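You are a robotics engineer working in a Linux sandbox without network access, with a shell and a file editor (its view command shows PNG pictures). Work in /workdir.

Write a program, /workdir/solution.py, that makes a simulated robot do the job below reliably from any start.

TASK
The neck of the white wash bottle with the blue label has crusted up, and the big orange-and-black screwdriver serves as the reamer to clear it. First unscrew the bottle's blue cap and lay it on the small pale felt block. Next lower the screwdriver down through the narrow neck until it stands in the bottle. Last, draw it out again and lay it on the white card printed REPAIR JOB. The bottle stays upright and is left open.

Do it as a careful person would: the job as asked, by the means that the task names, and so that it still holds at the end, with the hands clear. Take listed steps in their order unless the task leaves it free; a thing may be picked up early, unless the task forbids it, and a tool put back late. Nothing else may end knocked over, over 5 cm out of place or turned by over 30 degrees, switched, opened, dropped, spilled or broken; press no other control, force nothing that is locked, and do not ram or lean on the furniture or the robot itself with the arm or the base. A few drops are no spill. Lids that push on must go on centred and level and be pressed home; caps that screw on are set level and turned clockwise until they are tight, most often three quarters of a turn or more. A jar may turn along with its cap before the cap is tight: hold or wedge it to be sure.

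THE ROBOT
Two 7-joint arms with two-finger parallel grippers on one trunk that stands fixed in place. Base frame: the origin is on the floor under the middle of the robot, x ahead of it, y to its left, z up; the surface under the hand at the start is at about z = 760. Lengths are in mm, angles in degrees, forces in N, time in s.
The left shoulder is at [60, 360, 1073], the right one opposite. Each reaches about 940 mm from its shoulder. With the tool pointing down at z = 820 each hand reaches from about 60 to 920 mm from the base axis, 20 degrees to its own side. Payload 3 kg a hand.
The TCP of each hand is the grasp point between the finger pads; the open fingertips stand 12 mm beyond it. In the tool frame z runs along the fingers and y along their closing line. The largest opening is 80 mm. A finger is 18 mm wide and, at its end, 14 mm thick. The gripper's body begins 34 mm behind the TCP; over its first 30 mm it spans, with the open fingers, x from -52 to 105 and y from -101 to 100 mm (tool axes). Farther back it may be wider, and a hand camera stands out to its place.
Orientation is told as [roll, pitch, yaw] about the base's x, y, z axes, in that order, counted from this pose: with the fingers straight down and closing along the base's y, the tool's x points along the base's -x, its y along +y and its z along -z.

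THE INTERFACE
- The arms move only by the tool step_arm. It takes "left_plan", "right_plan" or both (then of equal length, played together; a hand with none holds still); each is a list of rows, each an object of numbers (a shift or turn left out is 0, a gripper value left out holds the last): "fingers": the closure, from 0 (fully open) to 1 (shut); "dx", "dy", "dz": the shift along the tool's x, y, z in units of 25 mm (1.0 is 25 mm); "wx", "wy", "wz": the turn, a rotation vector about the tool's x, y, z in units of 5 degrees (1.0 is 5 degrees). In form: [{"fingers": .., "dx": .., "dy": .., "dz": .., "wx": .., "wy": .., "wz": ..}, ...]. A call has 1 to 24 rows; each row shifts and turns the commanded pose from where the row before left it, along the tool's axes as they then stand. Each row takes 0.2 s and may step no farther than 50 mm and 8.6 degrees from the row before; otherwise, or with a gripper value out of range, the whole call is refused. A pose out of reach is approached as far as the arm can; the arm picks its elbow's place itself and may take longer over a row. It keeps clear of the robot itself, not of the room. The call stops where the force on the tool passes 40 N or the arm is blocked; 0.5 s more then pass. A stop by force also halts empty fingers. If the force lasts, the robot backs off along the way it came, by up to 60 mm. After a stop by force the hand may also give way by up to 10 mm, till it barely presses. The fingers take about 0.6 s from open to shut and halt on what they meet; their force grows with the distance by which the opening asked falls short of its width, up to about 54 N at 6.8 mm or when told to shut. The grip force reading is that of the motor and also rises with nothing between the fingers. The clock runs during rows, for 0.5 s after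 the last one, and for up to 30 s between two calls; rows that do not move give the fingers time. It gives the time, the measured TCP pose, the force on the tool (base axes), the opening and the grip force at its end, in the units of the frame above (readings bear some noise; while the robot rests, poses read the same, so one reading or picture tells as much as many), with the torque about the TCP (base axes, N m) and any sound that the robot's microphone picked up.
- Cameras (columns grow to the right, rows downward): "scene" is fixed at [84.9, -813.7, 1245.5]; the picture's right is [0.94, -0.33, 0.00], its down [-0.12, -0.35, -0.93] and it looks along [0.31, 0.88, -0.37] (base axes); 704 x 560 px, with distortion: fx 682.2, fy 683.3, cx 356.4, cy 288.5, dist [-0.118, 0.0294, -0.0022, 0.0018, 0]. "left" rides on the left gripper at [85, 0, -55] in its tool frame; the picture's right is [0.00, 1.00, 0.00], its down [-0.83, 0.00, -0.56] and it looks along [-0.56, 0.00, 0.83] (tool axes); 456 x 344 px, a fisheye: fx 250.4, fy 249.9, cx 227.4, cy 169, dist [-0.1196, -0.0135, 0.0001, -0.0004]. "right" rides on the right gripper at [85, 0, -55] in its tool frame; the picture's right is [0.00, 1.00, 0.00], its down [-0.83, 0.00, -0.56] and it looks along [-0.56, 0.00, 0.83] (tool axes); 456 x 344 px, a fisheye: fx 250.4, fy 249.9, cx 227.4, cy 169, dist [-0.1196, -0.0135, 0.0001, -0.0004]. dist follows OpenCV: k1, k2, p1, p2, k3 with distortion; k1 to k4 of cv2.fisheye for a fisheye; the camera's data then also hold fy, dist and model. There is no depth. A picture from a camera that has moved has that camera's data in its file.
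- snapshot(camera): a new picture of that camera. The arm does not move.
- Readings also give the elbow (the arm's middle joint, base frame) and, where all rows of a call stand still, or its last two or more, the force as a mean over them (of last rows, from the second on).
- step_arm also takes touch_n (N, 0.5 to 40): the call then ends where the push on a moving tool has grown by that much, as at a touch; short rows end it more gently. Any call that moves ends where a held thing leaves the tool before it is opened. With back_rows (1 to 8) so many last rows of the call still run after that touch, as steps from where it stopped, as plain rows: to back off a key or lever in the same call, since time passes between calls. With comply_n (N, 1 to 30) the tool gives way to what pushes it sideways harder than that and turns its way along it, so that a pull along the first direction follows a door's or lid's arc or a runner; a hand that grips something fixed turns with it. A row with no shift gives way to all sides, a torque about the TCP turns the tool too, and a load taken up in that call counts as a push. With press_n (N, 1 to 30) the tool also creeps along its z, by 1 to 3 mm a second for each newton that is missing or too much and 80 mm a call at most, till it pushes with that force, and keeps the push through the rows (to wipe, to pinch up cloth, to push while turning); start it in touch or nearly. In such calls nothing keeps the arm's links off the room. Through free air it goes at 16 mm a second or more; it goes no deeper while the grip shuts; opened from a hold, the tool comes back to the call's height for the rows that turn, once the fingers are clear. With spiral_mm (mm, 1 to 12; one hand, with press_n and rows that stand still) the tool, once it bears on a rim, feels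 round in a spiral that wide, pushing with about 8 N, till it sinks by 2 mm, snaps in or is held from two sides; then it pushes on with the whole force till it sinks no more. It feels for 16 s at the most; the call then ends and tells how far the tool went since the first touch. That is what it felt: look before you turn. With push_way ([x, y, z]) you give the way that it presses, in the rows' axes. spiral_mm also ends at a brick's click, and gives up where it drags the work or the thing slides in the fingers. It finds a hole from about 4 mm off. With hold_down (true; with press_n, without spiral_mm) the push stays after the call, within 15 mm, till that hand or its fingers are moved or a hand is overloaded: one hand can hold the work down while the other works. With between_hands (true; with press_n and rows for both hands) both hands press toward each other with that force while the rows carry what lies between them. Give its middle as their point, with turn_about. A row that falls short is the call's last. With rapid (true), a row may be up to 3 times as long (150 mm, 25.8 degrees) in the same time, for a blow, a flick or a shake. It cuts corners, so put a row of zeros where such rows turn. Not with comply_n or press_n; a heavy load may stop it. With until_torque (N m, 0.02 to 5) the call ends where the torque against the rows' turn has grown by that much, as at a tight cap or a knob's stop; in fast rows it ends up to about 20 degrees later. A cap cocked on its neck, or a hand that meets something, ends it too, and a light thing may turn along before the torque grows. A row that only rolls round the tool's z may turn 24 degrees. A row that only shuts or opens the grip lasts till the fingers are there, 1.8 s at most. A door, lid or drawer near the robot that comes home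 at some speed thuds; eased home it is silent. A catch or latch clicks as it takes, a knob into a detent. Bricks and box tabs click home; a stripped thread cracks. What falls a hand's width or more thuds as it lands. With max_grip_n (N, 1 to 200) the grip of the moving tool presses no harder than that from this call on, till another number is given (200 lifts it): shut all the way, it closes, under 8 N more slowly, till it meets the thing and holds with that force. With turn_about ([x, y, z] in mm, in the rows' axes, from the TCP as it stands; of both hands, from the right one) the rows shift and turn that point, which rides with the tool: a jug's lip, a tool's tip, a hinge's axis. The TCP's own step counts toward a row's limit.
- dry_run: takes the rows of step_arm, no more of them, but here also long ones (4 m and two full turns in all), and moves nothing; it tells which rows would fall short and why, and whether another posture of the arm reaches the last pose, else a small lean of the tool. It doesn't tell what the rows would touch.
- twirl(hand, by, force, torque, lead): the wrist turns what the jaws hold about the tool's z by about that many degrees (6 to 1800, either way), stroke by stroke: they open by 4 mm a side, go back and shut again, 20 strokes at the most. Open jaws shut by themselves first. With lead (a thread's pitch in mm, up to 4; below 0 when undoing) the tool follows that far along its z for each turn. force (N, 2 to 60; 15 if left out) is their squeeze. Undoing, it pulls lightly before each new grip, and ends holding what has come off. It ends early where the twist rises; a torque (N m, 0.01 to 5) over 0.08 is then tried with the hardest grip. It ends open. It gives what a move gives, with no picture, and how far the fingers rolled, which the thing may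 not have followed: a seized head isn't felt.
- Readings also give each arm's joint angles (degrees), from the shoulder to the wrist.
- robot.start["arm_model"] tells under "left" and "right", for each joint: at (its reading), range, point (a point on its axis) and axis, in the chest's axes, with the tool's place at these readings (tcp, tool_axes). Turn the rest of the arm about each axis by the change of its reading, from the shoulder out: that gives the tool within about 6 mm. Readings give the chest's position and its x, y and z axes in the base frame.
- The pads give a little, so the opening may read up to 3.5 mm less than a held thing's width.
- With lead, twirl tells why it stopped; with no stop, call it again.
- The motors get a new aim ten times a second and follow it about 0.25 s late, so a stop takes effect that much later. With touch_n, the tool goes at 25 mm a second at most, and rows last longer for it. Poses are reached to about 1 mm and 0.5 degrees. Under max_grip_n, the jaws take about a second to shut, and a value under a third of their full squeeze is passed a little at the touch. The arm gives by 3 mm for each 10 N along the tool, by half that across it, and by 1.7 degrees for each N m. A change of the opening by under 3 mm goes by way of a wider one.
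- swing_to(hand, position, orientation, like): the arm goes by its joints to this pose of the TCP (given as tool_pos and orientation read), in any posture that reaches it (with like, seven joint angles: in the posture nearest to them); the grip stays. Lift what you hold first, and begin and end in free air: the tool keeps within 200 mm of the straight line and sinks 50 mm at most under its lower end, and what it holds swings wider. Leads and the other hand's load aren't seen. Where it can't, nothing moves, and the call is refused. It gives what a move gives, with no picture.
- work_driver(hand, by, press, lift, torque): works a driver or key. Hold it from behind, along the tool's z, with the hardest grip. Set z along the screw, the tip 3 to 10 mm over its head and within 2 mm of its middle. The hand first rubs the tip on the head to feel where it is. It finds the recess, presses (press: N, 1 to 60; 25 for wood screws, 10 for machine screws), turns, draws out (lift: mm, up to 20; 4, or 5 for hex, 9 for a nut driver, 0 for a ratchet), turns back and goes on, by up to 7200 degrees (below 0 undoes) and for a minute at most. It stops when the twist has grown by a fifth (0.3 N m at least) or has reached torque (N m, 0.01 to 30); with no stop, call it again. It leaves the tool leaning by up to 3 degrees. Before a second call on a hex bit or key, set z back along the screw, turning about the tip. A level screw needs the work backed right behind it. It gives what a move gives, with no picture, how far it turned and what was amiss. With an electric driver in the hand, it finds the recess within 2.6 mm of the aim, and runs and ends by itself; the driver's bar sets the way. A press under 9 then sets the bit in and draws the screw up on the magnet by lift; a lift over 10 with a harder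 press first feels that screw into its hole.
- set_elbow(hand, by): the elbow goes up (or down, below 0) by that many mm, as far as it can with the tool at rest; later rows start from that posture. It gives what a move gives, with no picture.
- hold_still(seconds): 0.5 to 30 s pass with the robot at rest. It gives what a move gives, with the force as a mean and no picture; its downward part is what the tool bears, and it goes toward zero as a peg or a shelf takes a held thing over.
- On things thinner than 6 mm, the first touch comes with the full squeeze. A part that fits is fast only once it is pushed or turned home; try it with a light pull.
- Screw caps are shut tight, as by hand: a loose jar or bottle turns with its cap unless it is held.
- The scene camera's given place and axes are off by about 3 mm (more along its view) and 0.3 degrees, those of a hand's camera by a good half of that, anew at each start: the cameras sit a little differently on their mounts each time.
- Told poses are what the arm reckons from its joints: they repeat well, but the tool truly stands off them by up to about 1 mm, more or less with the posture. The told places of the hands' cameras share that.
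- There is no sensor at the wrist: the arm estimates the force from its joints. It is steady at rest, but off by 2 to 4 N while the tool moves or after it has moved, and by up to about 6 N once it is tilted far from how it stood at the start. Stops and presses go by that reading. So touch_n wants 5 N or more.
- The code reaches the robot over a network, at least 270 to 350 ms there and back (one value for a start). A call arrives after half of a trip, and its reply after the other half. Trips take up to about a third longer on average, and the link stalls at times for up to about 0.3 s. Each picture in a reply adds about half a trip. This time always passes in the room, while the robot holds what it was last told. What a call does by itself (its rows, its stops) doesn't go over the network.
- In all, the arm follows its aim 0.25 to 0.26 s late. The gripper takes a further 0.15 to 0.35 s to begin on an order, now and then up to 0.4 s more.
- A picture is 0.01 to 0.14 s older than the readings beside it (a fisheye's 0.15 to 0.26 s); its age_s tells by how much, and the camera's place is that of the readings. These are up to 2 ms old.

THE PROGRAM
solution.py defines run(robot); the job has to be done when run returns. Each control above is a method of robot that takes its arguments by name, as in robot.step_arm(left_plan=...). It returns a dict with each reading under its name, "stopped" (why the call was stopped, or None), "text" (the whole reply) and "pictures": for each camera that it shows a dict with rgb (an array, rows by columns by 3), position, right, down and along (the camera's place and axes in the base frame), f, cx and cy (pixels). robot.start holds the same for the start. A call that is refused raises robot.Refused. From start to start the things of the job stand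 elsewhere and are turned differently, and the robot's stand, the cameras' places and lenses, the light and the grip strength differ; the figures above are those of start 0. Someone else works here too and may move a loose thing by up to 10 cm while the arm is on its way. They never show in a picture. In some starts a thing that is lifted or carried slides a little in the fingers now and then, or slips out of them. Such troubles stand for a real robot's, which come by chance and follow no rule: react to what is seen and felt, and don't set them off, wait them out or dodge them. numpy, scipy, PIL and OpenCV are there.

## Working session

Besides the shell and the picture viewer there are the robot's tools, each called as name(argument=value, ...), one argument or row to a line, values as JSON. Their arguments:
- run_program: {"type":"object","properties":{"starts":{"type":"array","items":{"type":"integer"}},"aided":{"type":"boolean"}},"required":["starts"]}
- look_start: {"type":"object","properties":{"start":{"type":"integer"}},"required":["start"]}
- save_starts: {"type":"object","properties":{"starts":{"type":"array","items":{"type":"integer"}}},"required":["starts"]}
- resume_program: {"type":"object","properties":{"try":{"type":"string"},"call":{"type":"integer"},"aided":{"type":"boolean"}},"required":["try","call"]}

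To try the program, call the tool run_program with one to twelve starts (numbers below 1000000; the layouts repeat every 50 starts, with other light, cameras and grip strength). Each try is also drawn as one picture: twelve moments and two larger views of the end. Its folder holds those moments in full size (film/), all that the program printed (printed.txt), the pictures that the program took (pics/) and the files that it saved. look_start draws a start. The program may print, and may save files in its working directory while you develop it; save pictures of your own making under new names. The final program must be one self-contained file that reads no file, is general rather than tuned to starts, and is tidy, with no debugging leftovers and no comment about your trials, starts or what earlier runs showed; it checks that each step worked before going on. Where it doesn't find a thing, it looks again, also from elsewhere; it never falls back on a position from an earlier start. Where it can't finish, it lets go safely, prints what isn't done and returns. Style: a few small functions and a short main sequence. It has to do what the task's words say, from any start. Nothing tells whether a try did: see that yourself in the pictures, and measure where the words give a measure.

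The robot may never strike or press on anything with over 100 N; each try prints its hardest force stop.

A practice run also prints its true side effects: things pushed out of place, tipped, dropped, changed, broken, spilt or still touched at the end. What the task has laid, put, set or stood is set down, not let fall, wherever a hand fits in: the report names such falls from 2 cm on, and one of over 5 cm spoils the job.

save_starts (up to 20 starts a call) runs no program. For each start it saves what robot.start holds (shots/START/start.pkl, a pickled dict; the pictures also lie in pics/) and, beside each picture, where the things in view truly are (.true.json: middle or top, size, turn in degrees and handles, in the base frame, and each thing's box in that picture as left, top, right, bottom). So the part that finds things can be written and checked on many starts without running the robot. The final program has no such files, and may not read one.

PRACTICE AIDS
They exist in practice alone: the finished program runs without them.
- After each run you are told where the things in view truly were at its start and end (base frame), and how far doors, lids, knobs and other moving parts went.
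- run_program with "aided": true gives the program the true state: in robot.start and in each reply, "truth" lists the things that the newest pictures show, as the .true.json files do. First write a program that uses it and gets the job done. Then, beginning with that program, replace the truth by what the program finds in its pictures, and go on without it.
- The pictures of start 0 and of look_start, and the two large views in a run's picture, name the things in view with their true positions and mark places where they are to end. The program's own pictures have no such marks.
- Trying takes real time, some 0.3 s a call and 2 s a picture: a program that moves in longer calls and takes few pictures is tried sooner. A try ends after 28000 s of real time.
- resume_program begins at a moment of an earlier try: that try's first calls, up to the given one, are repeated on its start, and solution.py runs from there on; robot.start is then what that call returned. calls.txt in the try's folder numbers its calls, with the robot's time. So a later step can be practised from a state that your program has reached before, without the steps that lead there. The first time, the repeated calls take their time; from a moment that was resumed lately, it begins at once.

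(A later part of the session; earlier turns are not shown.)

```bash
cd /workdir && cat src/c_solids.py src/d_arm.py
```

```text
# ---------------------------------------------------------------- what things are shaped like

# Rounded boxes, each as: middle x, y, z, half sizes, rounding.
BOXES = {
    "stand": [(60, 360, 900, 0, 0, 170, 80), (60, -360, 900, 0, 0, 170, 80),
              (30, 360, 760, 50, 40, 20, 50), (30, -360, 760, 50, 40, 20, 50),
              (-165, 0, 1150, 0, 0, 410, 40), (-130, 0, 1530, 30, 80, 20, 60)],
    "bath": [(0, 0, 63, 55, 89, 63, 0), (-35, 0, 134, 0, 0, 0, 10),           # the bath, and
             (0, -270, 41, 78, 116, 41, 0), (0, 270, 41, 66, 107, 41, 0),     # its neighbours
             (-45, 270, 91, 0, 0, 0, 12), (-165, -300, 0, 42, 78, 9, 0),
             (-155, 280, 0, 40, 78, 9, 0), (-20, 445, 0, 50, 45, 50, 0),
             (-140, 480, 0, 20, 85, 15, 0), (-250, 563, 0, 25, 25, 95, 0),
             (152, -555, 0, 75, 95, 245, 0), (270, 0, 0, 25, 700, 175, 0),
             (270, 640, 0, 40, 40, 1500, 0)],
    "block": [(0, 0, 12.5, 30, 20, 12.5, 0)],
    "card": [(0, 0, 0, 64, 38, 2, 0)],
}
# Outlines of round things, each point as: z, radius.
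OUTLINES = {
    "bottle": [(0, 30), (112, 30), (140, 16), (161, 16)],
    "cap": [(0, 16), (16, 16)],
    "driver": [(-102, 14), (-90, 16), (-45, 16), (-25, 13), (-2, 13), (1, 3), (102, 3)],
}
HAND = [(0, 0, -72, 14, 95, 32, 6), (-38, 0, -62, 11, 13, 15, 3), (92, 0, -65, 0, 0, 0, 22),
        (52, 0, -83, 25, 0, 8, 8), (0, 0, -175, 0, 0, 40, 50), (0, 62, -133, 0, 13, 0, 26),
        (0, -72, -122, 0, 23, 0, 12)]
SIGHT = shift(85, 0, -55) @ turn(y=-28)  # the hand camera, along the middle of its free view


def fingers(opening):
    return [(0, side * (opening / 2 + out), z, 7, 5, 8, 2)
            for side in (-1, 1) for out, z in ((7, 2), (19, -24))]


def box_balls(boxes):
    """Balls (x, y, z, radius) that cover the boxes' surfaces."""
    balls = []
    for box in np.array(boxes, float):
        grid = combinations(*(np.linspace(-h, h, int(np.ceil(h / 7)) + 1) for h in box[3:6])).T
        skin = grid[(abs(grid) >= box[3:6]).any(1)]
        balls.append(np.c_[skin + box[:3], [box[6]] * len(skin)])
    return np.vstack(balls)


def round_balls(name, at):
    heights, radii = np.array(OUTLINES[name]).T
    along = np.linspace(heights[0] + 8, heights[-1] - 3, 2 + (heights[-1] - heights[0]) // 10)
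    return np.c_[carry(at, along[:, None] * UP), np.interp(along, heights, radii)]


def distance(shape, at, points):
    """Signed distance from points to a shape (boxes or an outline) at a pose."""
    shape, local = np.array(shape, np.float32), np.float32((points - place(at)) @ at[:3, :3])
    if shape.shape[1] == 2:
        heights, radii = shape.T
        aside = np.hypot(local[..., 0], local[..., 1]) - np.interp(local[..., 2], heights, radii)
        beyond = np.maximum(heights[0] - local[..., 2], local[..., 2] - heights[-1])
        return signed([aside, beyond])
    return np.min([signed([abs(local[..., k] - box[k]) - box[k + 3] for k in range(3)]) - box[6]
                   for box in shape], 0)


def signed(excess):
    return np.sqrt(sum(np.maximum(e, 0) ** 2 for e in excess)) + np.minimum(np.max(excess, 0), 0)


# ---------------------------------------------------------------- kinematics

class Chain:
    """One arm's joints. All methods take and give stacks of postures."""

    def __init__(self, model, chest):
        self.zero, self.points = np.array(model["at"]), np.array(model["point"]) + chest
        self.axes = np.array(model["axis"]) / length(model["axis"])[:, None]
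        self.tool = pose(np.array(model["tcp"]) + chest, np.array(model["tool_axes"]).T)
        self.low, self.high = np.array(model["range"]).T
        self.low[3] += 30  # keep the elbow from straightening

    def forward(self, postures):
        """The tool's poses, and a point on each joint's axis with that axis."""
        frame, points, axes = pose(), [], []
        for point, direction, angles in zip(self.points, self.axes, (np.array(postures) - self.zero).T):
            frame = frame @ pose(point) @ turn(*np.outer(direction, angles)) @ pose(-point)
            points.append(frame[:, :3, :3] @ point + place(frame))
            axes.append(frame[:, :3, :3] @ direction)
        return frame @ self.tool, np.stack(points, 1), np.stack(axes, 1)

    def solve(self, postures, goals, rounds=6, relax=0):
        """Postures that reach the goals, and which do; relax eases them off the limits."""
        middle, half = (self.high + self.low) / 2, (self.high - self.low) / 2
        for left in range(rounds, 0, -1):
            tools, points, axes = self.forward(postures)
            error = np.c_[(place(goals) - place(tools)) / 300,
                          np.radians(rotation_vector(goals @ inverse(tools)))]
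            columns = np.concatenate([np.cross(axes, place(tools)[:, None] - points) / 300, axes], 2)
            rows = columns.swapaxes(1, 2)
            wish = (-relax * (left > 4) * ((postures - middle) / half) ** 7)[..., None]
            step = wish + columns @ np.linalg.solve(rows @ columns + 1e-3 * np.eye(6),
                                                    error[..., None] - rows @ wish)
            step = np.degrees(step[..., 0] / np.maximum(1, abs(step).max(1) / 0.4))
            postures = np.clip(postures + step, self.low, self.high)
        return postures, length(error) < 0.005

    def leeway(self, postures):
        return np.minimum(postures - self.low, self.high - postures).min(-1)

    def links(self, postures):
        """The tool's poses, and balls that cover the arm from the upper arm to the wrist."""
        tools, points, axes = self.forward(postures)
        shoulder, elbow, wrist = points[:, 1], points[:, 3], points[:, 5]
        fore = axes[:, 4] * np.sign(np.sum(axes[:, 4] * (wrist - elbow), 1))[:, None]
        balls = [(0.3 * shoulder + 0.7 * points[:, 2], 65),
                 (elbow - 50 * axes[:, 3], 62), (elbow + 50 * axes[:, 3], 62),
                 ((wrist + place(tools) - 207 * axis(tools)) / 2, 54)]
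        balls += [(wrist - back * fore + out * axes[:, 5], radius) for back, out, radius in
                  ((300, 0, 60), (230, 0, 58), (160, 55, 42), (90, 80, 40), (0, 75, 55), (0, 0, 56))]
        return tools, np.stack([np.c_[p, np.full(len(p), r)] for p, r in balls], 1)


# ---------------------------------------------------------------- planning

class Mishap(Exception):
    """A step did not go as planned; it may be tried again."""


class Blocked(Mishap):
    """No clear way was found for an arm."""


class Load(namedtuple("Load", "name hold")):
    """A thing between the fingers; hold is its pose in the tool's frame."""

    @property
    def width(self):
        return 2 * np.interp(inverse(self.hold)[2, 3], *np.array(OUTLINES[self.name]).T)


Plan = namedtuple("Plan", "cost planner choice route postures")
TALLEST = 925.0  # swings pass above everything that may stand on the bench
SPAN = 56  # how far the fingers open round the cap and the screwdriver
HAND_BALLS = box_balls(HAND)


def routes_to(contacts, entry, hover, leave):
    """A route is four tool poses joined by straight lines: entry, hover, contact and exit."""
    offsets = np.stack(np.broadcast_arrays(entry, hover, 0 * place(contacts), leave), -2)
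    return pose(offsets) @ contacts[..., None, :, :]


def waypoints(routes):
    thirds = np.arange(3)[:, None] / 3 * np.diff(place(routes), axis=-2)[..., None, :]
    steps = (pose(thirds) @ routes[..., :-1, None, :, :]).reshape(routes.shape[:-3] + (-1, 4, 4))
    return np.concatenate([steps, routes[..., -1:, :, :]], -3)


def subdivide(postures, step):
    """The postures after the first one, with more between them to keep the steps short."""
    return np.vstack([np.linspace(a, b, int(abs(b - a).max() / step) + 2)[1:]
                      for a, b in zip(postures, postures[1:])])


def crowding(gap):
    return np.where(gap < 3, np.inf, 0.05 * np.maximum(14 - gap, 0) ** 2)


class Planner:
    """Finds moves for one arm that keep clear of the things and of the other arm.

    The fingers and the load may come close to the thing named by onto. The other arm is taken
    to be in the posture beside, or else parked.
    """

    def __init__(self, arm, opening, load=None, onto=None, beside=None, floor=BENCH):
        self.arm, self.chain, self.load, self.onto, self.floor = arm, arm.chain, load, onto, floor
        self.fingers = box_balls(fingers(opening))
        tools, links = arm.other.chain.links(np.atleast_2d(arm.other.rest if beside is None else beside))
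        self.other = [(HAND + fingers(80), tool) for tool in tools]
        self.other += [([(*ball[:3], 0, 0, 0, ball[3] + 10) for ball in np.vstack(links)], pose())]

    def gap(self, points, radii=0, dip=0, ignoring=None):
        """How far each row of balls stays from everything, with the floor lowered by dip."""
        absent = (ignoring, self.load and self.load.name, "card")
        solids = [(BOXES.get(name) or OUTLINES[name], at)
                  for name, at in self.arm.cell.things.items() if name not in absent]
        gaps = [distance(*solid, points) for solid in solids + self.other]
        return (np.min(gaps + [points[..., 2] - self.floor + dip], 0) - radii).min(-1)

    def hand_gap(self, tools):
        parts = [(HAND_BALLS, 0, None), (self.fingers, 11, self.onto)]
        parts += [(round_balls(*self.load), 25, self.onto)] if self.load else []
        gaps = [self.gap(carry(tools, balls[:, :3]), balls[:, 3], *rest) for balls, *rest in parts]
        lowest = carry(tools, self.fingers[:, :3])[..., 2].min(-1)
        return np.where(lowest < BENCH + 3, -1, np.min(gaps, 0))

    def link_gap(self, postures, dip=0):
        links = self.chain.links(postures)[1]
        return self.gap(links[..., :3], links[..., 3] + 6, dip)

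    def plans(self, routes, costs):
        """Yield plans for those of the routes that the arm can take, the better ones first."""
        reach = length(place(routes[:, 2]) - 207 * axis(routes[:, 2]) - self.chain.points[1])
        rough = costs + np.where(reach > 810, np.inf, np.maximum(reach - 700, 0) / 30)
        live = np.isfinite(rough)
        rough[live] += crowding(self.hand_gap(routes[live, 2]))
        order = np.argsort(rough)[:min(np.isfinite(rough).sum(), 240)]
        for first in range(0, len(order), 24):
            batch = order[first:first + 24]
            stops = waypoints(routes[batch])
            postures, strain = self.follow(stops)
            totals = costs[batch] + crowding(self.hand_gap(stops).min(1)) + strain
            for i in np.argsort(totals)[:np.isfinite(totals).sum()]:
                yield Plan(totals[i], self, batch[i], routes[batch[i]], postures[i, ::3])

    def follow(self, stops, tries=14):
        """The easiest postures along each row of waypoints, and how hard they are."""
        seeds = RNG.uniform((-90, -30, -70, 60, -150, 20, -170), (90, 60, 70, 160, 150, 150, 80),
                            (len(stops), tries, 7))
        seeds[:, 0], seeds[:, 1] = self.arm.posture, self.arm.rest
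        stops = np.repeat(stops, tries, 0)
        posture, _ = self.chain.solve(seeds.reshape(-1, 7), stops[:, 6], 25, relax=0.4)
        posture, _ = self.chain.solve(posture, stops[:, 0])
        postures, fine = [], True
        for goals in stops.swapaxes(0, 1):
            posture, reached = self.chain.solve(posture, goals, 3)
            postures, fine = postures + [posture], fine & reached
        postures = np.stack(postures, 1)
        gaps = self.link_gap(postures.reshape(-1, 7)).reshape(len(stops), -1).min(1)
        strain = (crowding(gaps) + np.maximum(60 - gaps, 0) / 40
                  + crowding(self.chain.leeway(postures).min(1))
                  + length(postures[:, 0] - self.arm.posture) / 150
                  + length((postures[:, 6] - self.arm.rest) * (1, 1, 1, 0, 0.5, 0, 0)) / 100
                  + abs(np.diff(postures, axis=1)).max((1, 2)) / 15)
        strain = np.where(fine, strain, np.inf).reshape(-1, tries)
        return postures[strain.argmin(1) + tries * np.arange(len(strain))], strain.min(1)

    def way(self, goal):
        """Postures to swing through, from the present one to the goal."""
        ends, rest = np.array([self.arm.posture, goal]), self.arm.rest
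        tools, outward = self.chain.forward(ends)[0], np.sign(self.chain.points[1, 1])
        steps = (shift(z=120), shift(y=200 * outward), shift(y=100 * outward, z=100))
        aside = np.array([self.chain.solve(ends, step @ tools, 10)[0] for step in steps])
        ways = [[via for via in vias if via is not None] for vias in
                product([None, *aside[:, 0]], [None, rest], [None, *aside[:, 1]])]
        detours = (aside[0].mean(0) + rest) / 2 + RNG.normal(0, 35, (60, 7))
        ways += [[via] for via in np.clip(detours, self.chain.low + 10, self.chain.high - 10)]
        ways = sorted(([ends[0], *way, goal] for way in ways),
                      key=lambda way: length(np.diff(way, axis=0)).sum())

        def gaps(postures):
            return np.minimum(self.hand_gap(self.chain.forward(postures)[0]),
                              self.link_gap(postures, 50))

        at_ends = gaps(ends) - 3
        for way in ways:
            postures = subdivide(way, 3)
            wanted = (at_ends + length(postures[:, None] - ends) / 2).min(1)
            if (gaps(postures) >= np.minimum(wanted, 25)).all():
                return subdivide(way, 70)
        raise Blocked(f"there is no clear way for the {self.arm.name} arm")

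    def viewpoints(self, targets, far, tilts, bearing=0, ignoring=None):
        """Yield plans that give the camera, tilted from straight down, a view of the targets."""
        yaw, tilt, back = combinations(range(0, 360, 20), tilts, (far, 1.2 * far))
        cameras = pose(np.mean(targets, 0)) @ turn(z=yaw + bearing) @ turn(y=tilt) @ DOWN
        cameras = cameras @ shift(z=-back)
        share = np.linspace(0.1, 1, 30)[:, None, None]
        rays = share * place(cameras)[:, None, None] + (1 - share) * np.array(targets)
        hidden = self.gap(rays.reshape(len(rays), -1, 3), ignoring=ignoring) < 4
        costs = 3 * np.sin(np.radians(yaw)) ** 2 + abs(abs(tilt) - abs(tilts[0])) / 10 + back / 50
        tools = cameras @ inverse(SIGHT)
        costs[hidden | (place(tools)[:, 2] < TALLEST + 40)] = np.inf
        return self.plans(routes_to(tools, 0, 0, 0), costs)


def cheapest(plans, what):
    plans = [plan for plan in plans if plan]
    if not plans:
        raise Mishap(f"there is no way to {what}")
    return min(plans, key=lambda plan: plan[0])


# ---------------------------------------------------------------- the robot

class Arm:
    def __init__(self, cell, name):
        self.cell, self.name, start = cell, name, cell.robot.start
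        self.chain = Chain(start["arm_model"][name], np.array(start["chest position"]))
        self.rest = np.array([-15, -25, 0, 115, 0, 85, 0.0])
        self.load, self.way_out = None, []

    @property
    def other(self):
        return next(arm for arm in self.cell.arms if arm is not self)

    @property
    def pose(self):
        rotation = Rotation.from_euler("xyz", self.read("orientation"), degrees=True).as_matrix()
        return pose(self.read("tool_pos"), rotation) @ DOWN

    @property
    def posture(self):
        return self.read("joint angles")

    @property
    def opening(self):
        return float(self.read("gripper_width"))

    def read(self, what):
        return np.array(self.cell.reading[f"{self.name}_{what}"], float)

    def look(self):
        reply = self.cell.robot.snapshot(camera=self.name)
        keep(self, reply)  # DEV
        return View(reply["pictures"][self.name], self.cell.things.get("bath"))

    def command(self, rows, **options):
        for first in range(0, len(rows), 24):
            plan = {f"{self.name}_plan": rows[first:first + 24]}
            self.cell.reading = self.cell.robot.step_arm(**plan, **options)
            if self.cell.reading["stopped"]:
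                break
        return self.cell.reading["stopped"]

    def slide(self, goal, step=30, **options):
        """Move the tool in a straight line; with touch_n, tell whether it touched something."""
        change = inverse(self.pose) @ goal
        spin = rotation_vector(change)
        if length(place(change)) < 0.8 and length(spin) < 0.4:
            return False
        count = int(max(length(place(change)) / step, length(spin) / 6)) + 1
        rows = [np.r_[place(change) @ turn(*spin * k / count)[:3, :3] / 25, spin / 5] / count
                for k in range(count)]
        keys = ("dx", "dy", "dz", "wx", "wy", "wz")
        stopped = self.command([dict(zip(keys, map(float, row))) for row in rows], **options)
        miss = inverse(self.pose) @ goal
        log('slide', self, goal, miss, stopped)  # DEV
        self.check_load()
        if stopped and "touch_n" in options:
            return True
        if stopped or length(place(miss)) > 5 or length(rotation_vector(miss)) > 2.5:
            raise Mishap(f"the {self.name} hand fell short: {stopped or 'out of reach'}")
        return False

    def swing(self, goal):
        if abs(goal - self.posture).max() < 3:
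            return
        planner = Planner(self, self.opening, self.load, beside=self.other.posture, floor=TALLEST)
        for posture in planner.way(goal):
            tool = self.chain.forward([posture])[0][0]
            angles = Rotation.from_matrix((tool @ DOWN)[:3, :3]).as_euler("xyz", degrees=True)
            self.cell.reading = self.cell.robot.swing_to(
                hand=self.name, position=place(tool).tolist(), orientation=angles.tolist(),
                like=posture.tolist())
            log('swing', self, tool, posture, self.cell.reading["stopped"])  # DEV
            self.check_load()
            if self.cell.reading["stopped"]:
                raise Mishap(f"the {self.name} arm stopped: {self.cell.reading['stopped']}")

    def enter(self, plan):
        log('enter', self, plan)  # DEV
        self.leave()
        self.swing(plan.postures[0])
        self.way_out = [plan.route[0]]

    def leave(self):
        while self.way_out:
            self.slide(self.way_out.pop())

    def park(self):
        self.leave()
        if abs(self.posture - self.rest).max() > 12:
            try:
                self.swing(self.rest)
            except Blocked:
                self.other.leave()
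                self.other.swing(self.other.rest)
                self.swing(self.rest)

    def open(self, opening):
        self.load = None
        if abs(self.opening - opening) > 3:
            self.command([{"fingers": 1 - opening / 80}])

    def holds(self, width):
        return 0.8 * width - 3.6 < self.opening < width + 7

    def grip(self, width, force):
        opening = self.opening
        self.command([{"fingers": 1}], max_grip_n=force)
        log('grip', self.name, self.opening)  # DEV
        if not self.holds(width):
            self.open(opening)
            raise Mishap(f"the {self.name} hand did not get its grip")

    def check_load(self):
        if self.load and not self.holds(self.load.width):
            name, self.load = self.load.name, None
            raise Mishap(f"the {name} slipped out of the {self.name} hand")


class Cell:
    """The robot, and what is known of the things round it."""

    def __init__(self, robot):
        self.robot, self.reading = robot, robot.start
        self.things, self.states, self.last = {"stand": pose()}, {}, {}
        self.arms = [Arm(self, "left"), Arm(self, "right")]

    def carrier(self, name):
        return next((arm for arm in self.arms if arm.load and arm.load.name == name), None)

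    def note(self, name, at, state):
        self.things[name], self.last[name], self.states[name] = at, at, state
        if state == "standing":
            self.note("bottle", shift(*place(at)[:2], BENCH), "open")

    def forget(self, name):
        self.things.pop(name, None)
        self.states.pop(name, None)

    def view_of(self, spot, far, tilts):
        """A picture of a spot from the hand that is better placed for it."""
        plan = cheapest([next(Planner(arm, 80, arm.load).viewpoints([spot], far, tilts), None)
                         for arm in self.arms], "look at the bench")
        arm = plan.planner.arm
        arm.other.park()
        arm.enter(plan)
        return arm.look()

    def search(self, names, spots, low, high, far, tilts):
        """Look at spot after spot until all the named things are found in the region."""
        views = []
        for spot in spots:
            try:
                views.append(self.view_of(spot, far, tilts))
            except Mishap as mishap:
                log('search', mishap)  # DEV
                continue
            found = [recognise(name, views, low, high) for name in names]
            for name, fit in zip(names, found):
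                if fit:
                    self.note(name, *fit)
            if all(name in self.things for name in names):
                return
        raise Mishap("cannot find: " + ", ".join(n for n in names if n not in self.things))

    def need(self, *names):
        """Search for those of the things whose place is not known."""
        if "bath" not in self.things:
            spots = [(x, y, 880) for y in (200, 0, 400) for x in (590, 830, 700)]
            self.search(["bath"], spots, (380, -250), (1050, 450), 360, (-15, -30, -45))
        names = [name for name in names if name not in self.things and not self.carrier(name)]
        if not names:
            return
        bath = place(self.things["bath"])
        rounds = [[bath + (x, y, 15) for y in ys] for x, ys in (
            (-210, (260, 70, -100, -290)), (-250, (440, 340, 165, -15, -195, -385)),
            (-120, (430, 160, -130, -420)), (110, (300, 0, -300)))]
        if len(names) == 1 and names[0] in self.last:
            last = place(self.last[names[0]])
            rounds = [sorted(spots, key=lambda spot: length(spot - last)) for spots in rounds]
        self.search(names, sum(rounds, []), bath - (330, 620, 0), bath + (240, 620, 0), 320,
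                    (-10, -25, 10, -40))

    def confirm(self, name, view):
        """Find a thing again near its last place; forget it if it is not there."""
        last = self.last[name]
        fit = recognise(name, [view], place(last) - 130, place(last) + 130, last)
        if not fit:
            self.forget(name)
            raise Mishap(f"the {name} is not to be seen where it was")
        self.note(name, *fit)
```

```bash
cd /workdir && cat src/e_job.py
```

```text
# ---------------------------------------------------------------- ways to take and to put things

Ways = namedtuple("Ways", "routes costs holds")
CAP_FOOT = 145  # height over the bench of the cap on the bottle
TWIRL_HOLD = DOWN @ shift(z=-14.5)


def level(vectors):
    flat = vectors * (1, 1, 0)
    return flat / length(flat)[..., None]


def bottle_holds(cell):
    """Ways to steady the bottle from the side, with the hand's camera on top."""
    yaw, height, pitch = combinations(range(-120, 121, 10), (62, 54, 70), (2, 6))
    tools = pose(place(cell.things["bottle"])) @ shift(z=height) @ turn(z=yaw + 180)
    tools = tools @ turn(y=-90 - pitch) @ shift(z=-6)
    back = -level(axis(tools))
    return Ways(routes_to(tools, 130 * back + 165 * UP, 55 * back, 55 * back),
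                pitch / 3 + abs(height - 60) / 10, None)


def cap_twirls(cell):
    cap = pose(place(cell.things["bottle"]) + CAP_FOOT * UP) @ turn(z=np.arange(0, 360, 15))
    return Ways(routes_to(cap @ inverse(TWIRL_HOLD), 110 * UP, 60 * UP, 70 * UP),
                np.zeros(len(cap)), None)


def cap_grasps(cell):
    yaw, lean = combinations(range(0, 360, 15), (0, 12, -12))
    holds = turn(y=lean) @ TWIRL_HOLD @ shift(z=-abs(lean) / 8)
    tools = pose(place(cell.things["cap"])) @ turn(z=yaw) @ inverse(holds)
    return Ways(routes_to(tools, 185 * UP, 70 * UP, 185 * UP), abs(lean) / 6, holds)


def cap_puts(cell, hold):
    yaw, lean, along = combinations(range(0, 360, 15), (0, 7, -7, 14, -14), (0, 8, -8))
    caps = cell.things["block"] @ shift(along, 0, 25 + 16 * np.sin(np.radians(abs(lean))))
    tools = caps @ turn(z=yaw) @ turn(y=lean) @ inverse(hold)
    return Ways(routes_to(tools, 170 * UP, 75 * UP, 90 * UP), abs(lean) / 4 + abs(along) / 4, None)


def driver_holds(along, pitch, depth=0):
    """The screwdriver in the tool: the gripped point on its axis, and its angle from the tool's z."""
    near_bottle = np.maximum(along + abs(pitch) - 70, 0) / 3
    costs = np.where(along < 0, abs(along + 50) / 12 + near_bottle, 6 + along / 30)
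    costs = costs + abs(abs(pitch) - 75) / 20 + (pitch < 0) + depth / 3
    return shift(z=depth) @ turn(y=pitch) @ shift(z=-along), costs


def driver_grasps(cell):
    if cell.states["driver"] == "standing":
        along, pitch, spin = combinations((-50, -62, -40), (-60, -75, -88), range(0, 360, 15))
        holds, costs = driver_holds(along, pitch)
        tools = facing(cell.things["driver"], (1e6, 0, 0)) @ turn(z=spin) @ inverse(holds)
        back = -level(axis(tools))
        out = -135 * axis(cell.things["driver"])
        return Ways(routes_to(tools, 110 * back + 70 * UP, 60 * back, out), costs, holds)
    pitches = [side * pitch for side in (1, -1) for pitch in range(41, 122, 10)]
    along, pitch, roll, aside, depth = combinations(
        (*range(-80, -19, 10), 15, 35, 55, 75), pitches, (0, 7, -7), (0, 5, -5), (1, 5))
    holds, costs = driver_holds(along, pitch, depth)
    spin = roll + 180 * (pitch < 0)
    tools = facing(cell.things["driver"], 1e6 * UP) @ turn(z=spin) @ inverse(holds)
    return Ways(routes_to(tools @ shift(y=aside), 190 * UP, 80 * UP, 190 * UP),
                costs + abs(roll) / 8, holds)


def driver_stands(cell, hold):
    drivers = pose(place(cell.things["bottle"])) @ turn(z=np.arange(0, 360, 15)) @ STANDING
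    tools = drivers @ inverse(hold)
    return Ways(routes_to(tools, 165 * UP, 122 * UP, -50 * level(axis(tools))),
                np.zeros(len(tools)), None)


def driver_puts(cell, hold):
    yaw, roll, along, aside = combinations(range(0, 360, 15), (0, 180), (18, 0), (0, 12, -12))
    drivers = cell.things["card"] @ turn(z=yaw) @ shift(along, aside, 2) @ LYING @ turn(z=roll)
    across = abs(np.sin(np.radians(yaw)))
    return Ways(routes_to(drivers @ inverse(hold), 190 * UP, 80 * UP, 100 * UP),
                4 * across + (18 - along) * (0.1 + across) / 2 + abs(aside) / 6, None)


def driver_shifts(cell, hold):
    """Ways to lay the screwdriver on a free part of the bench, where its handle can be gripped."""
    x, y, yaw, roll = combinations(range(-120, 121, 30), range(-200, 201, 40),
                                   range(-90, 91, 30), (180 * (hold[0, 2] < 0),))
    last = cell.last["driver"]
    heading = np.degrees(np.arctan2(last[1, 2], last[0, 2]))
    drivers = shift(last[0, 3] + x, last[1, 3] + y, BENCH) @ turn(z=heading + yaw) @ LYING
    drivers = drivers @ turn(z=180)
    balls = round_balls("driver", pose())
    points = carry(drivers, balls[:, :3])
    planner = Planner(cell.arms[0], SPAN, Load("driver", hold))
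    gaps = np.min([planner.gap(points, balls[:, 3], 100),
                   distance(BOXES["card"], cell.things["card"], points).min(1) - 16,
                   points[:, :11, 0].min(1) - (cell.things["bath"][0, 3] - 300),
                   Planner(cell.arms[0], SPAN, Load("driver", driver_holds(-50, 80)[0])).hand_gap(
                       drivers @ inverse(driver_holds(-50, 80)[0]))], 0)
    return Ways(routes_to(drivers @ turn(z=roll) @ inverse(hold), 190 * UP, 50 * UP, 100 * UP),
                np.where(gaps > 11, np.hypot(x, y) / 60 + abs(yaw) / 60, np.inf), None)


PUTS = {"block": cap_puts, "bottle": driver_stands, "card": driver_puts, "bench": driver_shifts}


def put_plans(arm, load, onto):
    onto = "bench" if onto == "bottle" and load.width < 20 else onto
    return Planner(arm, SPAN, load, onto).plans(*PUTS[onto](arm.cell, load.hold)[:2])


def plan_pick(cell, name, grasps, onto):
    """The best way for either hand to pick a thing up so that it can then put it in its place."""
    ways, options = grasps(cell), []
    for arm in cell.arms:
        tried = []
        for plan in Planner(arm, SPAN).plans(ways.routes, ways.costs):
            hold = ways.holds[plan.choice]
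            if not any(np.allclose(hold, other) for other in tried):
                tried.append(hold)
                put = next(put_plans(arm, Load(name, hold), onto), None)
                options.append(put and (plan.cost + put.cost, plan))
            if len(tried) >= (2 if any(options) else 12):
                break
    return cheapest(options, f"pick up the {name}")[1]


def plan_unscrewing(cell):
    """Plans for one hand to steady the bottle and for the other to twirl the cap."""
    holds, twirls, options = bottle_holds(cell), cap_twirls(cell), []
    for twirler in cell.arms:
        put = next(put_plans(twirler, Load("cap", TWIRL_HOLD), "block"), None)
        in_the_way = np.maximum(-holds.routes[:, 2, 1, 2] * np.sign(twirler.chain.points[1, 1]), 0)
        plans = Planner(twirler.other, 80).plans(holds.routes, holds.costs + 4 * in_the_way)
        for hold in islice(plans, 20 if put else 0):
            if Planner(twirler, 40, beside=hold.postures[2]).hand_gap(twirls.routes[:, 2]).min() > 3:
                twirl = next(Planner(twirler, SPAN, beside=hold.postures[::2]).plans(*twirls[:2]), None)
                if twirl:
                    options.append((put.cost + hold.cost + twirl.cost, hold, twirl))
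                    break
    return cheapest(options, "unscrew the cap")[1:]


def renewed(plan, ways):
    """The plan's route after a new look, if it is still much the same and still clear."""
    route = ways.routes[plan.choice]
    change = inverse(plan.route[2]) @ route[2]
    if length(place(change)) > 12 or length(rotation_vector(change)) > 12:
        raise Mishap("a thing has moved")
    if plan.planner.hand_gap(waypoints(route)).min() < -0.5:
        raise Mishap("a thing is in the hand's way")
    return route


# ---------------------------------------------------------------- the job

def approach(plan, name, ways):
    """Go down to the plan's hover pose, looking at the thing on the way; return the route."""
    arm = plan.planner.arm
    arm.enter(plan)
    for _ in range(2):
        arm.cell.confirm(name, arm.look())
        route = renewed(plan, ways())
        arm.slide(route[1])
    return route


def lower(arm, route, early):
    """Lower the load until it rests, which may be so much early, then let go and draw back."""
    arm.way_out.append(route[1])
    touched = (arm.slide(shift(z=6) @ route[2], 5, touch_n=6)
               or arm.slide(shift(z=-6) @ route[2], 1.2, touch_n=5))
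    height = place(arm.pose)[2] - place(route[2])[2]
    log('lower', arm.name, touched, height)  # DEV
    if not touched or height > early:
        raise Mishap(f"the {arm.load.name} did not come to rest where it should")
    name, at = arm.load.name, arm.pose @ arm.load.hold
    arm.open(SPAN)
    arm.cell.note(name, at, "let go")
    arm.way_out[1:] = []
    arm.slide(route[3])


def lift(arm, route, name, hold, force):
    arm.way_out.append(route[1])
    arm.slide(route[2], 20)
    arm.grip(Load(name, hold).width, force)
    arm.load, arm.way_out = Load(name, hold), [route[3]]
    arm.cell.forget(name)
    arm.leave()


def pick_up(cell, name, grasps, onto, force):
    """The arm that carries the thing, after picking it up from the bench if none does."""
    cell.need(name, onto)
    if not cell.carrier(name):
        plan = plan_pick(cell, name, grasps, onto)
        arm = plan.planner.arm
        arm.other.park()
        arm.open(SPAN)
        route = approach(plan, name, lambda: grasps(cell))
        lift(arm, route, name, grasps(cell).holds[plan.choice], force)
    return cell.carrier(name)


def unscrew_cap(cell):
    cell.need("bottle", "block", "driver", "card")
    if cell.states["bottle"] == "open":
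        return
    hold, twirl = plan_unscrewing(cell)
    holder, twirler = hold.planner.arm, twirl.planner.arm
    twirler.park()
    holder.open(80)
    holder.enter(hold)
    cell.confirm("bottle", holder.look())
    holder.slide(renewed(hold, bottle_holds(cell))[1])
    twirler.open(SPAN)
    twirler.enter(twirl)
    cell.confirm("bottle", twirler.look())
    side = renewed(hold, bottle_holds(cell))
    holder.slide(side[1])
    holder.way_out.append(side[3])
    holder.slide(side[2], 12)
    holder.grip(60, 40)
    twirler.slide(renewed(twirl, cap_twirls(cell))[1])
    cell.confirm("bottle", twirler.look())
    route = renewed(twirl, cap_twirls(cell))
    twirler.slide(route[1])
    twirler.slide(route[2], 15)
    twirler.grip(32, 40)
    cell.reading = cell.robot.twirl(hand=twirler.name, by=-900, force=40, lead=-3)
    log('twirl', cell.reading["text"][:300], twirler.opening)  # DEV
    twirler.way_out = [shift(z=70) @ twirler.pose]
    if "come off" not in cell.reading["text"]:
        raise Mishap("the cap has not come off")
    twirler.load = Load("cap", TWIRL_HOLD)
    cell.last["cap"], cell.states["bottle"] = cell.things["bottle"], "open"
    twirler.leave()
    holder.open(80)
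    holder.leave()
    cell.confirm("bottle", twirler.look())
    if cell.states["bottle"] != "open":
        raise Mishap("the cap is still on the bottle")


def lay_cap(cell):
    cell.need("cap", "block", "bottle")
    if not cap_on_block(cell):
        arm = pick_up(cell, "cap", cap_grasps, "block", 40)
        plan = cheapest([next(put_plans(arm, arm.load, "block"), None)], "reach the block")
        arm.other.park()
        lower(arm, approach(plan, "block", lambda: cap_puts(cell, arm.load.hold)), 10)
        cell.confirm("cap", arm.look())
    if not cap_on_block(cell):
        raise Mishap("the cap is not on the block")


def lies_within(cell, name, onto, reach):
    return bool((abs(place(inverse(cell.things[onto]) @ cell.things[name])[:2]) < reach).all())


def cap_on_block(cell):
    return cell.states.get("cap") == "on block" and lies_within(cell, "cap", "block", (22, 12))


def plan_reaming(arm):
    """Plans to stand the screwdriver in the bottle, and for the other hand's camera to watch."""
    neck = place(arm.cell.things["bottle"]) + 150 * UP
    for plan in islice(put_plans(arm, arm.load, "bottle"), 10):
        bearing = np.degrees(np.arctan2(plan.route[2, 1, 1], plan.route[2, 0, 1]))
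        views = Planner(arm.other, 80, beside=plan.postures[1]).viewpoints(
            [neck, neck + 150 * UP], 250, (-55, 55, -45, 45, -65, 65), bearing, "bottle")
        for view in islice(views, 5):
            around = Planner(arm, SPAN, arm.load, "bottle", view.postures[0])
            if min(around.hand_gap(plan.route).min(), around.link_gap(plan.postures).min()) > 12:
                return plan, view
    raise Mishap("there is no way to lower the screwdriver into the bottle")


def gauge_load(arm, *views):
    """Measure how the screwdriver has slid and turned between the pads."""
    look = LOOKS["driver"]["lying"]._replace(spread=(6, 1, 4, 2, 7, 3))
    found, score = refine("driver", look, arm.pose @ arm.load.hold, views, arm.pose)
    log('gauge', arm, found, score); score = max(score, aid('gauge', 'driver', found))  # DEV
    if score < 0.35:
        raise Mishap("the screwdriver is not to be seen in the hand")
    arm.load = Load("driver", inverse(arm.pose) @ found)


def take_by_handle(cell):
    """Pick the screwdriver up; if its handle is hemmed in, first move it by its shaft."""
    arm = pick_up(cell, "driver", driver_grasps, "bottle", 200)
    if arm.load.width < 20:
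        plan = cheapest([next(put_plans(arm, arm.load, "bench"), None)], "free the handle")
        arm.enter(plan)
        arm.slide(plan.route[1])
        lower(arm, plan.route, 15)
        cell.confirm("driver", arm.look())
        arm = pick_up(cell, "driver", driver_grasps, "bottle", 200)
    if arm.load.width < 20:
        raise Mishap("the screwdriver's handle is still hemmed in")
    return arm


def stand_driver(cell):
    arm = take_by_handle(cell)
    plan, watch = plan_reaming(arm)
    arm.other.park()
    arm.enter(plan)
    arm.other.enter(watch)
    arm.slide(plan.route[1])
    for _ in range(2):
        view = arm.other.look()
        cell.confirm("bottle", view)
        gauge_load(arm, view, arm.look())
        route = renewed(plan, driver_stands(cell, arm.load.hold))
        arm.slide(route[1])
    lower(arm, route, 12)
    cell.reading = cell.robot.hold_still(seconds=1)
    cell.confirm("driver", arm.other.look())
    if cell.states["driver"] != "standing":
        raise Mishap("the screwdriver does not stand in the bottle")


def driver_on_card(cell):
    return cell.states.get("driver") == "lying" and lies_within(cell, "driver", "card", (45, 28))


def lay_driver(cell):
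    cell.need("driver", "card", "bottle")
    if not driver_on_card(cell):
        arm = pick_up(cell, "driver", driver_grasps, "card", 200)
        plan = cheapest([next(put_plans(arm, arm.load, "card"), None)], "reach the card")
        arm.other.park()
        lower(arm, approach(plan, "card", lambda: driver_puts(cell, arm.load.hold)), 15)
        view = arm.look()
        cell.confirm("driver", view)
        cell.confirm("card", view)
    if not driver_on_card(cell):
        raise Mishap("the screwdriver is not on the card")


def back_off(cell):
    """Let go of whatever is gripped but not carried, and draw both hands into free air."""
    for arm in sorted(cell.arms, key=lambda arm: -place(arm.pose)[2]):
        if not arm.load:
            arm.open(80 if arm.opening > 57 else SPAN)
        arm.leave()


def park(cell):
    for arm in sorted(cell.arms, key=lambda arm: -place(arm.pose)[2]):
        arm.park()


def attempt(cell, step, tries=6):
    for again in range(tries):
        try:
            if again:
                back_off(cell)
            step(cell)
            return True
        except (Mishap, cell.robot.Refused) as mishap:
            print(f"{step.__name__}: {mishap}")
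    return False


def run(robot):
    cell = Cell(robot)
    for step in (unscrew_cap, lay_cap, stand_driver, lay_driver):
        log('step', step.__name__, cell.reading["t"])  # DEV
        if not attempt(cell, step):
            print("Not done:", step.__name__)
            break
    attempt(cell, park, 2)
    log('end', cell.reading["t"])  # DEV
```

```bash
cd /workdir && cat src/z_dev.py dev/ed.py dev/ev.py dev/plt.py; ls dev runs | head -120
```

```text
import pickle as _pickle, time as _time
_KEPT = []
_T0 = _time.process_time()
def _f(x):
    if isinstance(x, Arm): return x.name[0].upper()
    if isinstance(x, np.ndarray) and x.shape == (4, 4): return '[%.1f %.1f %.1f | %s]' % (*place(x), ' '.join('%.0f' % a for a in rotation_vector(x)))
    if isinstance(x, np.ndarray): return '[' + ' '.join('%.0f' % a for a in x) + ']'
    if isinstance(x, (float, np.floating)): return '%.2f' % x
    return str(x)
_LOG = []
def log(kind, *a):
    if kind == 'slide':
        arm, goal, miss, stopped = a
        a = (arm, place(goal), 'miss', length(place(miss)), length(rotation_vector(miss)), arm.posture, 'F', arm.read('wrist_force'), stopped or '')
    if kind == 'swing':
        arm, tool, posture, stopped = a
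        a = (arm, place(tool), arm.posture, 'off', abs(arm.posture - posture).max(), stopped or '')
    if kind == 'enter':
        arm, plan = a
        a = (arm, 'cost', plan.cost, plan.route[2], 'gap', plan.planner.hand_gap(waypoints(plan.route)).min(), 'links', plan.planner.link_gap(plan.postures).min(), plan.postures[2])
    if kind == 'gauge':
        arm, found, score = a
        a = (arm, found, score, 'hold', inverse(arm.pose) @ found, 'was', arm.load.hold)
    _LOG.append('%5.1f %s %s' % (_time.process_time() - _T0, kind, ' '.join(map(_f, a))))
    with open('log.txt', 'a') as f: f.write(_LOG[-1] + '\n')
_NAMES = dict(bottle='board wash bottle', cap='blue bottle cap', block='felt polishing block', driver='cross screwdriver', card='index card', bath='steel ultrasonic bath')
_TRUE = {}
def keep(arm, reply):
    truth = {t['name']: t for t in reply.get('truth') or []}
    _TRUE.update({n: truth[k] for n, k in _NAMES.items() if k in truth})
    _KEPT.append(dict(cam=arm.name, pic=dict(reply['pictures'][arm.name]), now={k: v for k, v in arm.cell.reading.items() if k not in ('pictures', 'truth')},
                      truth={n: truth[k] for n, k in _NAMES.items() if k in truth}, true_all=dict(_TRUE), things=dict(arm.cell.things), states=dict(arm.cell.states),
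                      loads={a.name: a.load and tuple(a.load) for a in arm.cell.arms}, asked=[]))
    log('look', len(_KEPT) - 1, arm, 't', arm.cell.reading['t'])
def true_fit(name, T):
    t = T[name]; at = shift(*t['centre'][:2], BENCH)
    if name == 'bottle':
        shut = 'cap' not in T or length(np.subtract(T['cap']['centre'], t['centre']) - (0, 0, 74)) < 6
        return at, 'shut' if shut else 'open'
    if name == 'cap': return (at @ shift(z=25), 'on block') if t['centre'][2] > 785 else (at, 'on bench')
    if name == 'bath': return at, 'shut'
    if name == 'driver' and t['centre'][2] > 880:
        h, b = np.array(t['handles'][0]), np.array([*T['bottle']['centre'][:2], 917]); d = (b - h) / length(b - h)
        return pose(b) @ turn(*np.degrees(np.cross(-UP, d))) @ DOWN, 'standing'
    at = at @ turn(z=t['yaw'])
    return (at @ LYING if name == 'driver' else at), 'lying'
def aid(kind, name, found):
    _KEPT[-1]['asked'].append((kind, name, found))
    t = _KEPT[-1]['truth'].get(name)
    if t: log('   true', {k: v for k, v in t.items() if k != 'name'})
    return 1.0 if t else 0
_recognise = recognise
def recognise(name, views, low, high, last=None):
    fit = _recognise(name, views, low, high, last)
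    _KEPT[-1]['asked'].append(('confirm' if last is not None else 'search', name, fit))
    if name not in _KEPT[-1]['truth']: return fit
    at, state = true_fit(name, _TRUE)
    if name == 'block' and last is not None and at[0, :2] @ last[0, :2] < 0: at = at @ turn(z=180)
    if fit and length(place(fit[0]) - place(at)) < 7 and fit[1] == state:
        log('   err', np.round(place(fit[0]) - place(at), 1).tolist()); return fit
    if fit or last is not None:
        log('   TRUTH USED', name, at, state); return at, state
_run, _print = run, print
def print(*a):
    log('PRINT', *a); _print(*a)
def run(robot):
    try: _run(robot)
    finally: _pickle.dump(_KEPT, open('shots.pkl', 'wb'))
def sub(fn,a,b):
    s=open(fn).read(); assert s.count(a)==1,(fn,a,s.count(a)); open(fn,'w').write(s.replace(a,b))
def cut(fn,a,b,new):
    s=open(fn).read(); i=s.index(a); j=s.index(b,i); open(fn,'w').write(s[:i]+new+s[j:])
A,B,C,D,E,Z=['/workdir/src/'+n+'.py' for n in 'a_geometry b_vision c_solids d_arm e_job z_dev'.split()]
from ov import *
from multiprocessing import Pool
def cases(name,pats):
    out=[]
    for pat in pats:
        for d in sorted(glob.glob(f'/workdir/runs/{pat}')):
            try: sh=pickle.load(open(d+'/shots.pkl','rb'))
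            except Exception: continue
            for i,s in enumerate(sh):
                for kind,n,fit in s.get('asked',[]):
                    if n==name and kind in('confirm','search') and s.get('truth') and name in s['true_all']:
                        T=s['true_all']; at,state=S.true_fit(name,T); bath=s['things'].get('bath')
                        c=dict(run=d.split('/')[-1].replace('start',''),i=i,kind=kind,pic=s['pic'],at=at,state=state,bath=bath,name=name)
                        v=View(s['pic'],bath); L=LOOKS[name][state]
                        W=carry(facing(at,v.eye) if name in OUTLINES else at,L.marks[:,:3]); u,w=v.pixels(W); ok=u>0
                        rays=W+np.linspace(0.02,1,40)[:,None,None]*(v.eye-W)
                        if name not in('bottle','bath') and 'bottle' in T and state!='standing': ok&=distance(OUTLINES['bottle'],S.true_fit('bottle',T)[0],rays).min(0)>0
                        if name!='bath' and bath is not None: ok&=distance(BOXES['bath'][:5],bath,rays).min(0)>0
                        tool=pose(s['now'][s['cam']+'_tool_pos'],vis.rot(s['now'][s['cam']+'_orientation']))
                        near=v.eye+np.linspace(20,200,40)[:,None,None]*(W-v.eye)/length(W-v.eye)[:,None]
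                        ok&=distance(fingers(s['now'][s['cam']+'_gripper_width']),tool,near).min(0)>0
                        ld=s['loads'][s['cam']]
                        if ld and kind=='search': ok&=distance(OUTLINES[ld[0]],tool@ld[1],near).min(0)>0
                        c['vis']=ok.mean(); c['off']=np.degrees(np.arccos((W.mean(0)-v.eye)@v.axes[:,2]/length(W.mean(0)-v.eye))); c['far']=length(W.mean(0)-v.eye)
                        c['standing']='driver' in T and T['driver']['centre'][2]>880 and T['driver']['centre'][2]<925
                        out.append(c)
    return out
def region(c):
    if c['kind']=='confirm': return place(c['at'])-130,place(c['at'])+130
    if c['bath'] is None: return (380,-250),(1050,450)
    b=place(c['bath']); return b-(330,620,0),b+(240,620,0)
def judge(c):
    name,at,state=c['name'],c['at'],c['state']; v=S.View(c['pic'],c['bath'])
    tr,fa=(-1,at),(-1,at,state)
    for st,look in LOOKS[name].items():
        for g in sweep(name,look,v,*region(c)):
            P,sc=refine(name,look,g,[v]); d=length(place(P)-place(at)); good=d<10 and st==state
            if good and name in('card','driver','block'): k=2 if name=='driver' else 0; good=abs((inverse(P)@at)[k,k])>0.96
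            if good: tr=max(tr,(sc,P),key=lambda r:r[0])
            elif d>(35 if name in('block','card') else 15) or st!=state: fa=max(fa,(sc,P,st),key=lambda r:r[0])
    loc=max([refine(name,LOOKS[name][state],at@turn(z=a),[v]) for a in ((0,180) if name=='card' else (0,))],key=lambda r:r[1])
    return dict(true=tr,false=fa,loc=loc)
def evaluate(C):
    with Pool(2) as p: return [{**c,**r} for c,r in zip(C,p.map(judge,C))]
def report(R,tag=''):
    name=R[0]['name']
    for kind in('confirm','search'):
      for st in LOOKS[name]:
        Q=[r for r in R if r['kind']==kind and r['state']==st]
        if not Q: continue
        V=[r for r in Q if r['vis']>0.9 and (kind=='confirm' or r['off']<42)] or Q
        print(tag,kind,st,'n',len(Q),len(V),'true',np.round(np.percentile([r['loc'][1] for r in V],[0,5,25,50]),2),'false',np.round(np.percentile([r['false'][0] for r in Q],[50,90,97,100]),2),
          'missed',sum(r['true'][0]<r['loc'][1]-0.08 for r in V),'beaten',sum(r['false'][0]>r['loc'][1] for r in V),'err',np.round(np.percentile([length(place(r['loc'][0])-place(r['at'])) for r in V],[50,90,100]),1),flush=True)
def show(R,nc=4,ns=4,nf=4):
    name=R[0]['name']; V=[r for r in R if r['vis']>0.9]
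    W=sorted([r for r in V if r['kind']=='confirm'],key=lambda r:r['loc'][1])[:nc]+sorted([r for r in V if r['kind']=='search' and r['off']<42],key=lambda r:r['loc'][1])[:ns]
    half=dict(block=70,card=110,driver=110,bottle=45,cap=45,bath=170)[name]; z=130/half
    ims=[draw(S.View(r['pic'],None),name,LOOKS[name][r['state']],r['loc'][0],z,half) for r in W]
    F=sorted(R,key=lambda r:-r['false'][0])[:nf]
    ims+=[draw(S.View(r['pic'],None),name,LOOKS[name][r['false'][2]],r['false'][1],z,half) for r in F]
    for im,r in zip(ims,W+F): cv2.putText(im,f"{r['run']}:{r['i']}",(60,15),0,.45,(255,255,0))
    vis.mosaic(ims,4,'/workdir/dev/o.png')
if __name__=='__main__':
  for name in sys.argv[1].split(','):
    R=evaluate(cases(name,sys.argv[2:])); report(R,name); show(R)
import os; os.environ['OPENBLAS_NUM_THREADS']='1'; os.environ['OMP_NUM_THREADS']='1'
import sys,pickle,time; sys.path.insert(0,'/workdir/dev'); sys.path.insert(0,'/workdir')
from study import layout
import solution as S
from solution import *
import builtins; print=builtins.print
S.log=lambda *a:None
f=S._f
class Rb: pass
def make(s):
    r=Rb(); r.start=pickle.load(open(f'/workdir/shots/{s}/start.pkl','rb')); c=Cell(r); c.reading=dict(r.start)
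    for a in c.arms: c.reading[a.name+'_joint angles']=a.rest
    T,X0,Y0=layout(s); at=lambda n:shift(*T[n]['centre'][:2],BENCH)@turn(z=T[n]['yaw'])
    c.note('bath',shift(X0,Y0,BENCH),'shut');c.note('bottle',pose(place(at('board wash bottle'))),'shut');c.note('block',at('felt polishing block'),'lying')
    c.note('card',at('index card'),'lying');c.note('driver',at('cross screwdriver')@LYING,'lying')
    return c
def d(p): return f"{f(p.planner.arm)} c{p.cost:.1f} g{p.planner.hand_gap(waypoints(p.route)).min():.0f}"
def dh(h): return f"(t{-(place(h)@axis(h)):.0f} p{np.degrees(np.arctan2(h[0,2],h[2,2])):.0f})"
def whole(c):
    o=''
    try:
        h,t=plan_unscrewing(c); o+=f'hold {d(h)} az{np.degrees(np.arctan2(h.route[2,1,2],h.route[2,0,2])):.0f} tw {d(t)} '
        p=next(put_plans(t.planner.arm,Load('cap',TWIRL_HOLD),'block')); o+=f'put {d(p)} lean{np.degrees(np.arccos(-p.route[2,2,2].clip(-1,1))):.0f} '
    except Mishap as e: o+=f'!!{e} '
    c.note('cap',c.things['block']@shift(z=25),'on block')
    try:
        p=plan_pick(c,'driver',driver_grasps,'bottle'); hold=driver_grasps(c).holds[p.choice]; o+=f'| pick {d(p)}{dh(hold)} r{np.degrees(np.arcsin(p.route[2,2,1])):.0f} '
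        arm=p.planner.arm
    except Mishap as e: o+=f'!!{e} '; arm=c.arms[0]; hold=turn(y=75)@shift(z=50)
    try:
        c.forget("driver"); arm.load=Load("driver",hold); p,w=plan_reaming(arm); arm.load=None; o+=f'ins {d(p)} w {d(w)} '
        c.reading[arm.name+'_joint angles']=p.postures[3]
        c.note('driver',pose(place(c.things["bottle"]))@turn(x=0)@STANDING@turn(*RNG.uniform(-8,8,2)),'standing')
        p=plan_pick(c,'driver',driver_grasps,'card'); hold=driver_grasps(c).holds[p.choice]; o+=f'| draw {d(p)}{dh(hold)} '
        p=next(put_plans(p.planner.arm,Load('driver',hold),'card')); o+=f'card {d(p)}'
    except Mishap as e: o+=f'!!{e} '
    return o
if __name__=='__main__':
  for s in map(int,sys.argv[1:]):
    t0=time.time(); o=whole(make(s)); print(s,o,round(time.time()-t0),flush=True)
dev:
anchors.py
base.py
ed.py
ev.py
f1.py
g1.py
g2.py
kin.py
lay.png
lay.py
m.png
m0.png
m1.png
o.png
o1.png
ov.py
p1.txt
p2.txt
plt.py
pre.py
pt.py
sh.py
study.py
study2.py
study3.py
summ.py
v1.py
v2.py
v3.py
v4.py
v5.py
v6.py
v7.py
v8.py
vis.py
w1.py
w2.py

runs:
002_start1
004_start0
005_start13
006_start13
007_start13
008_start0
008_start1
008_start10
008_start11
008_start2
008_start3
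008_start4
008_start5
008_start6
008_start7
008_start8
008_start9
009_start0
009_start13
010_start0
010_start13
011_start0
011_start13
012_start13
012_start51
012_start52
012_start53
012_start54
012_start56
013_start102
013_start55
013_start58
013_start66
013_start68
013_start70
013_start76
013_start78
013_start81
013_start82
```

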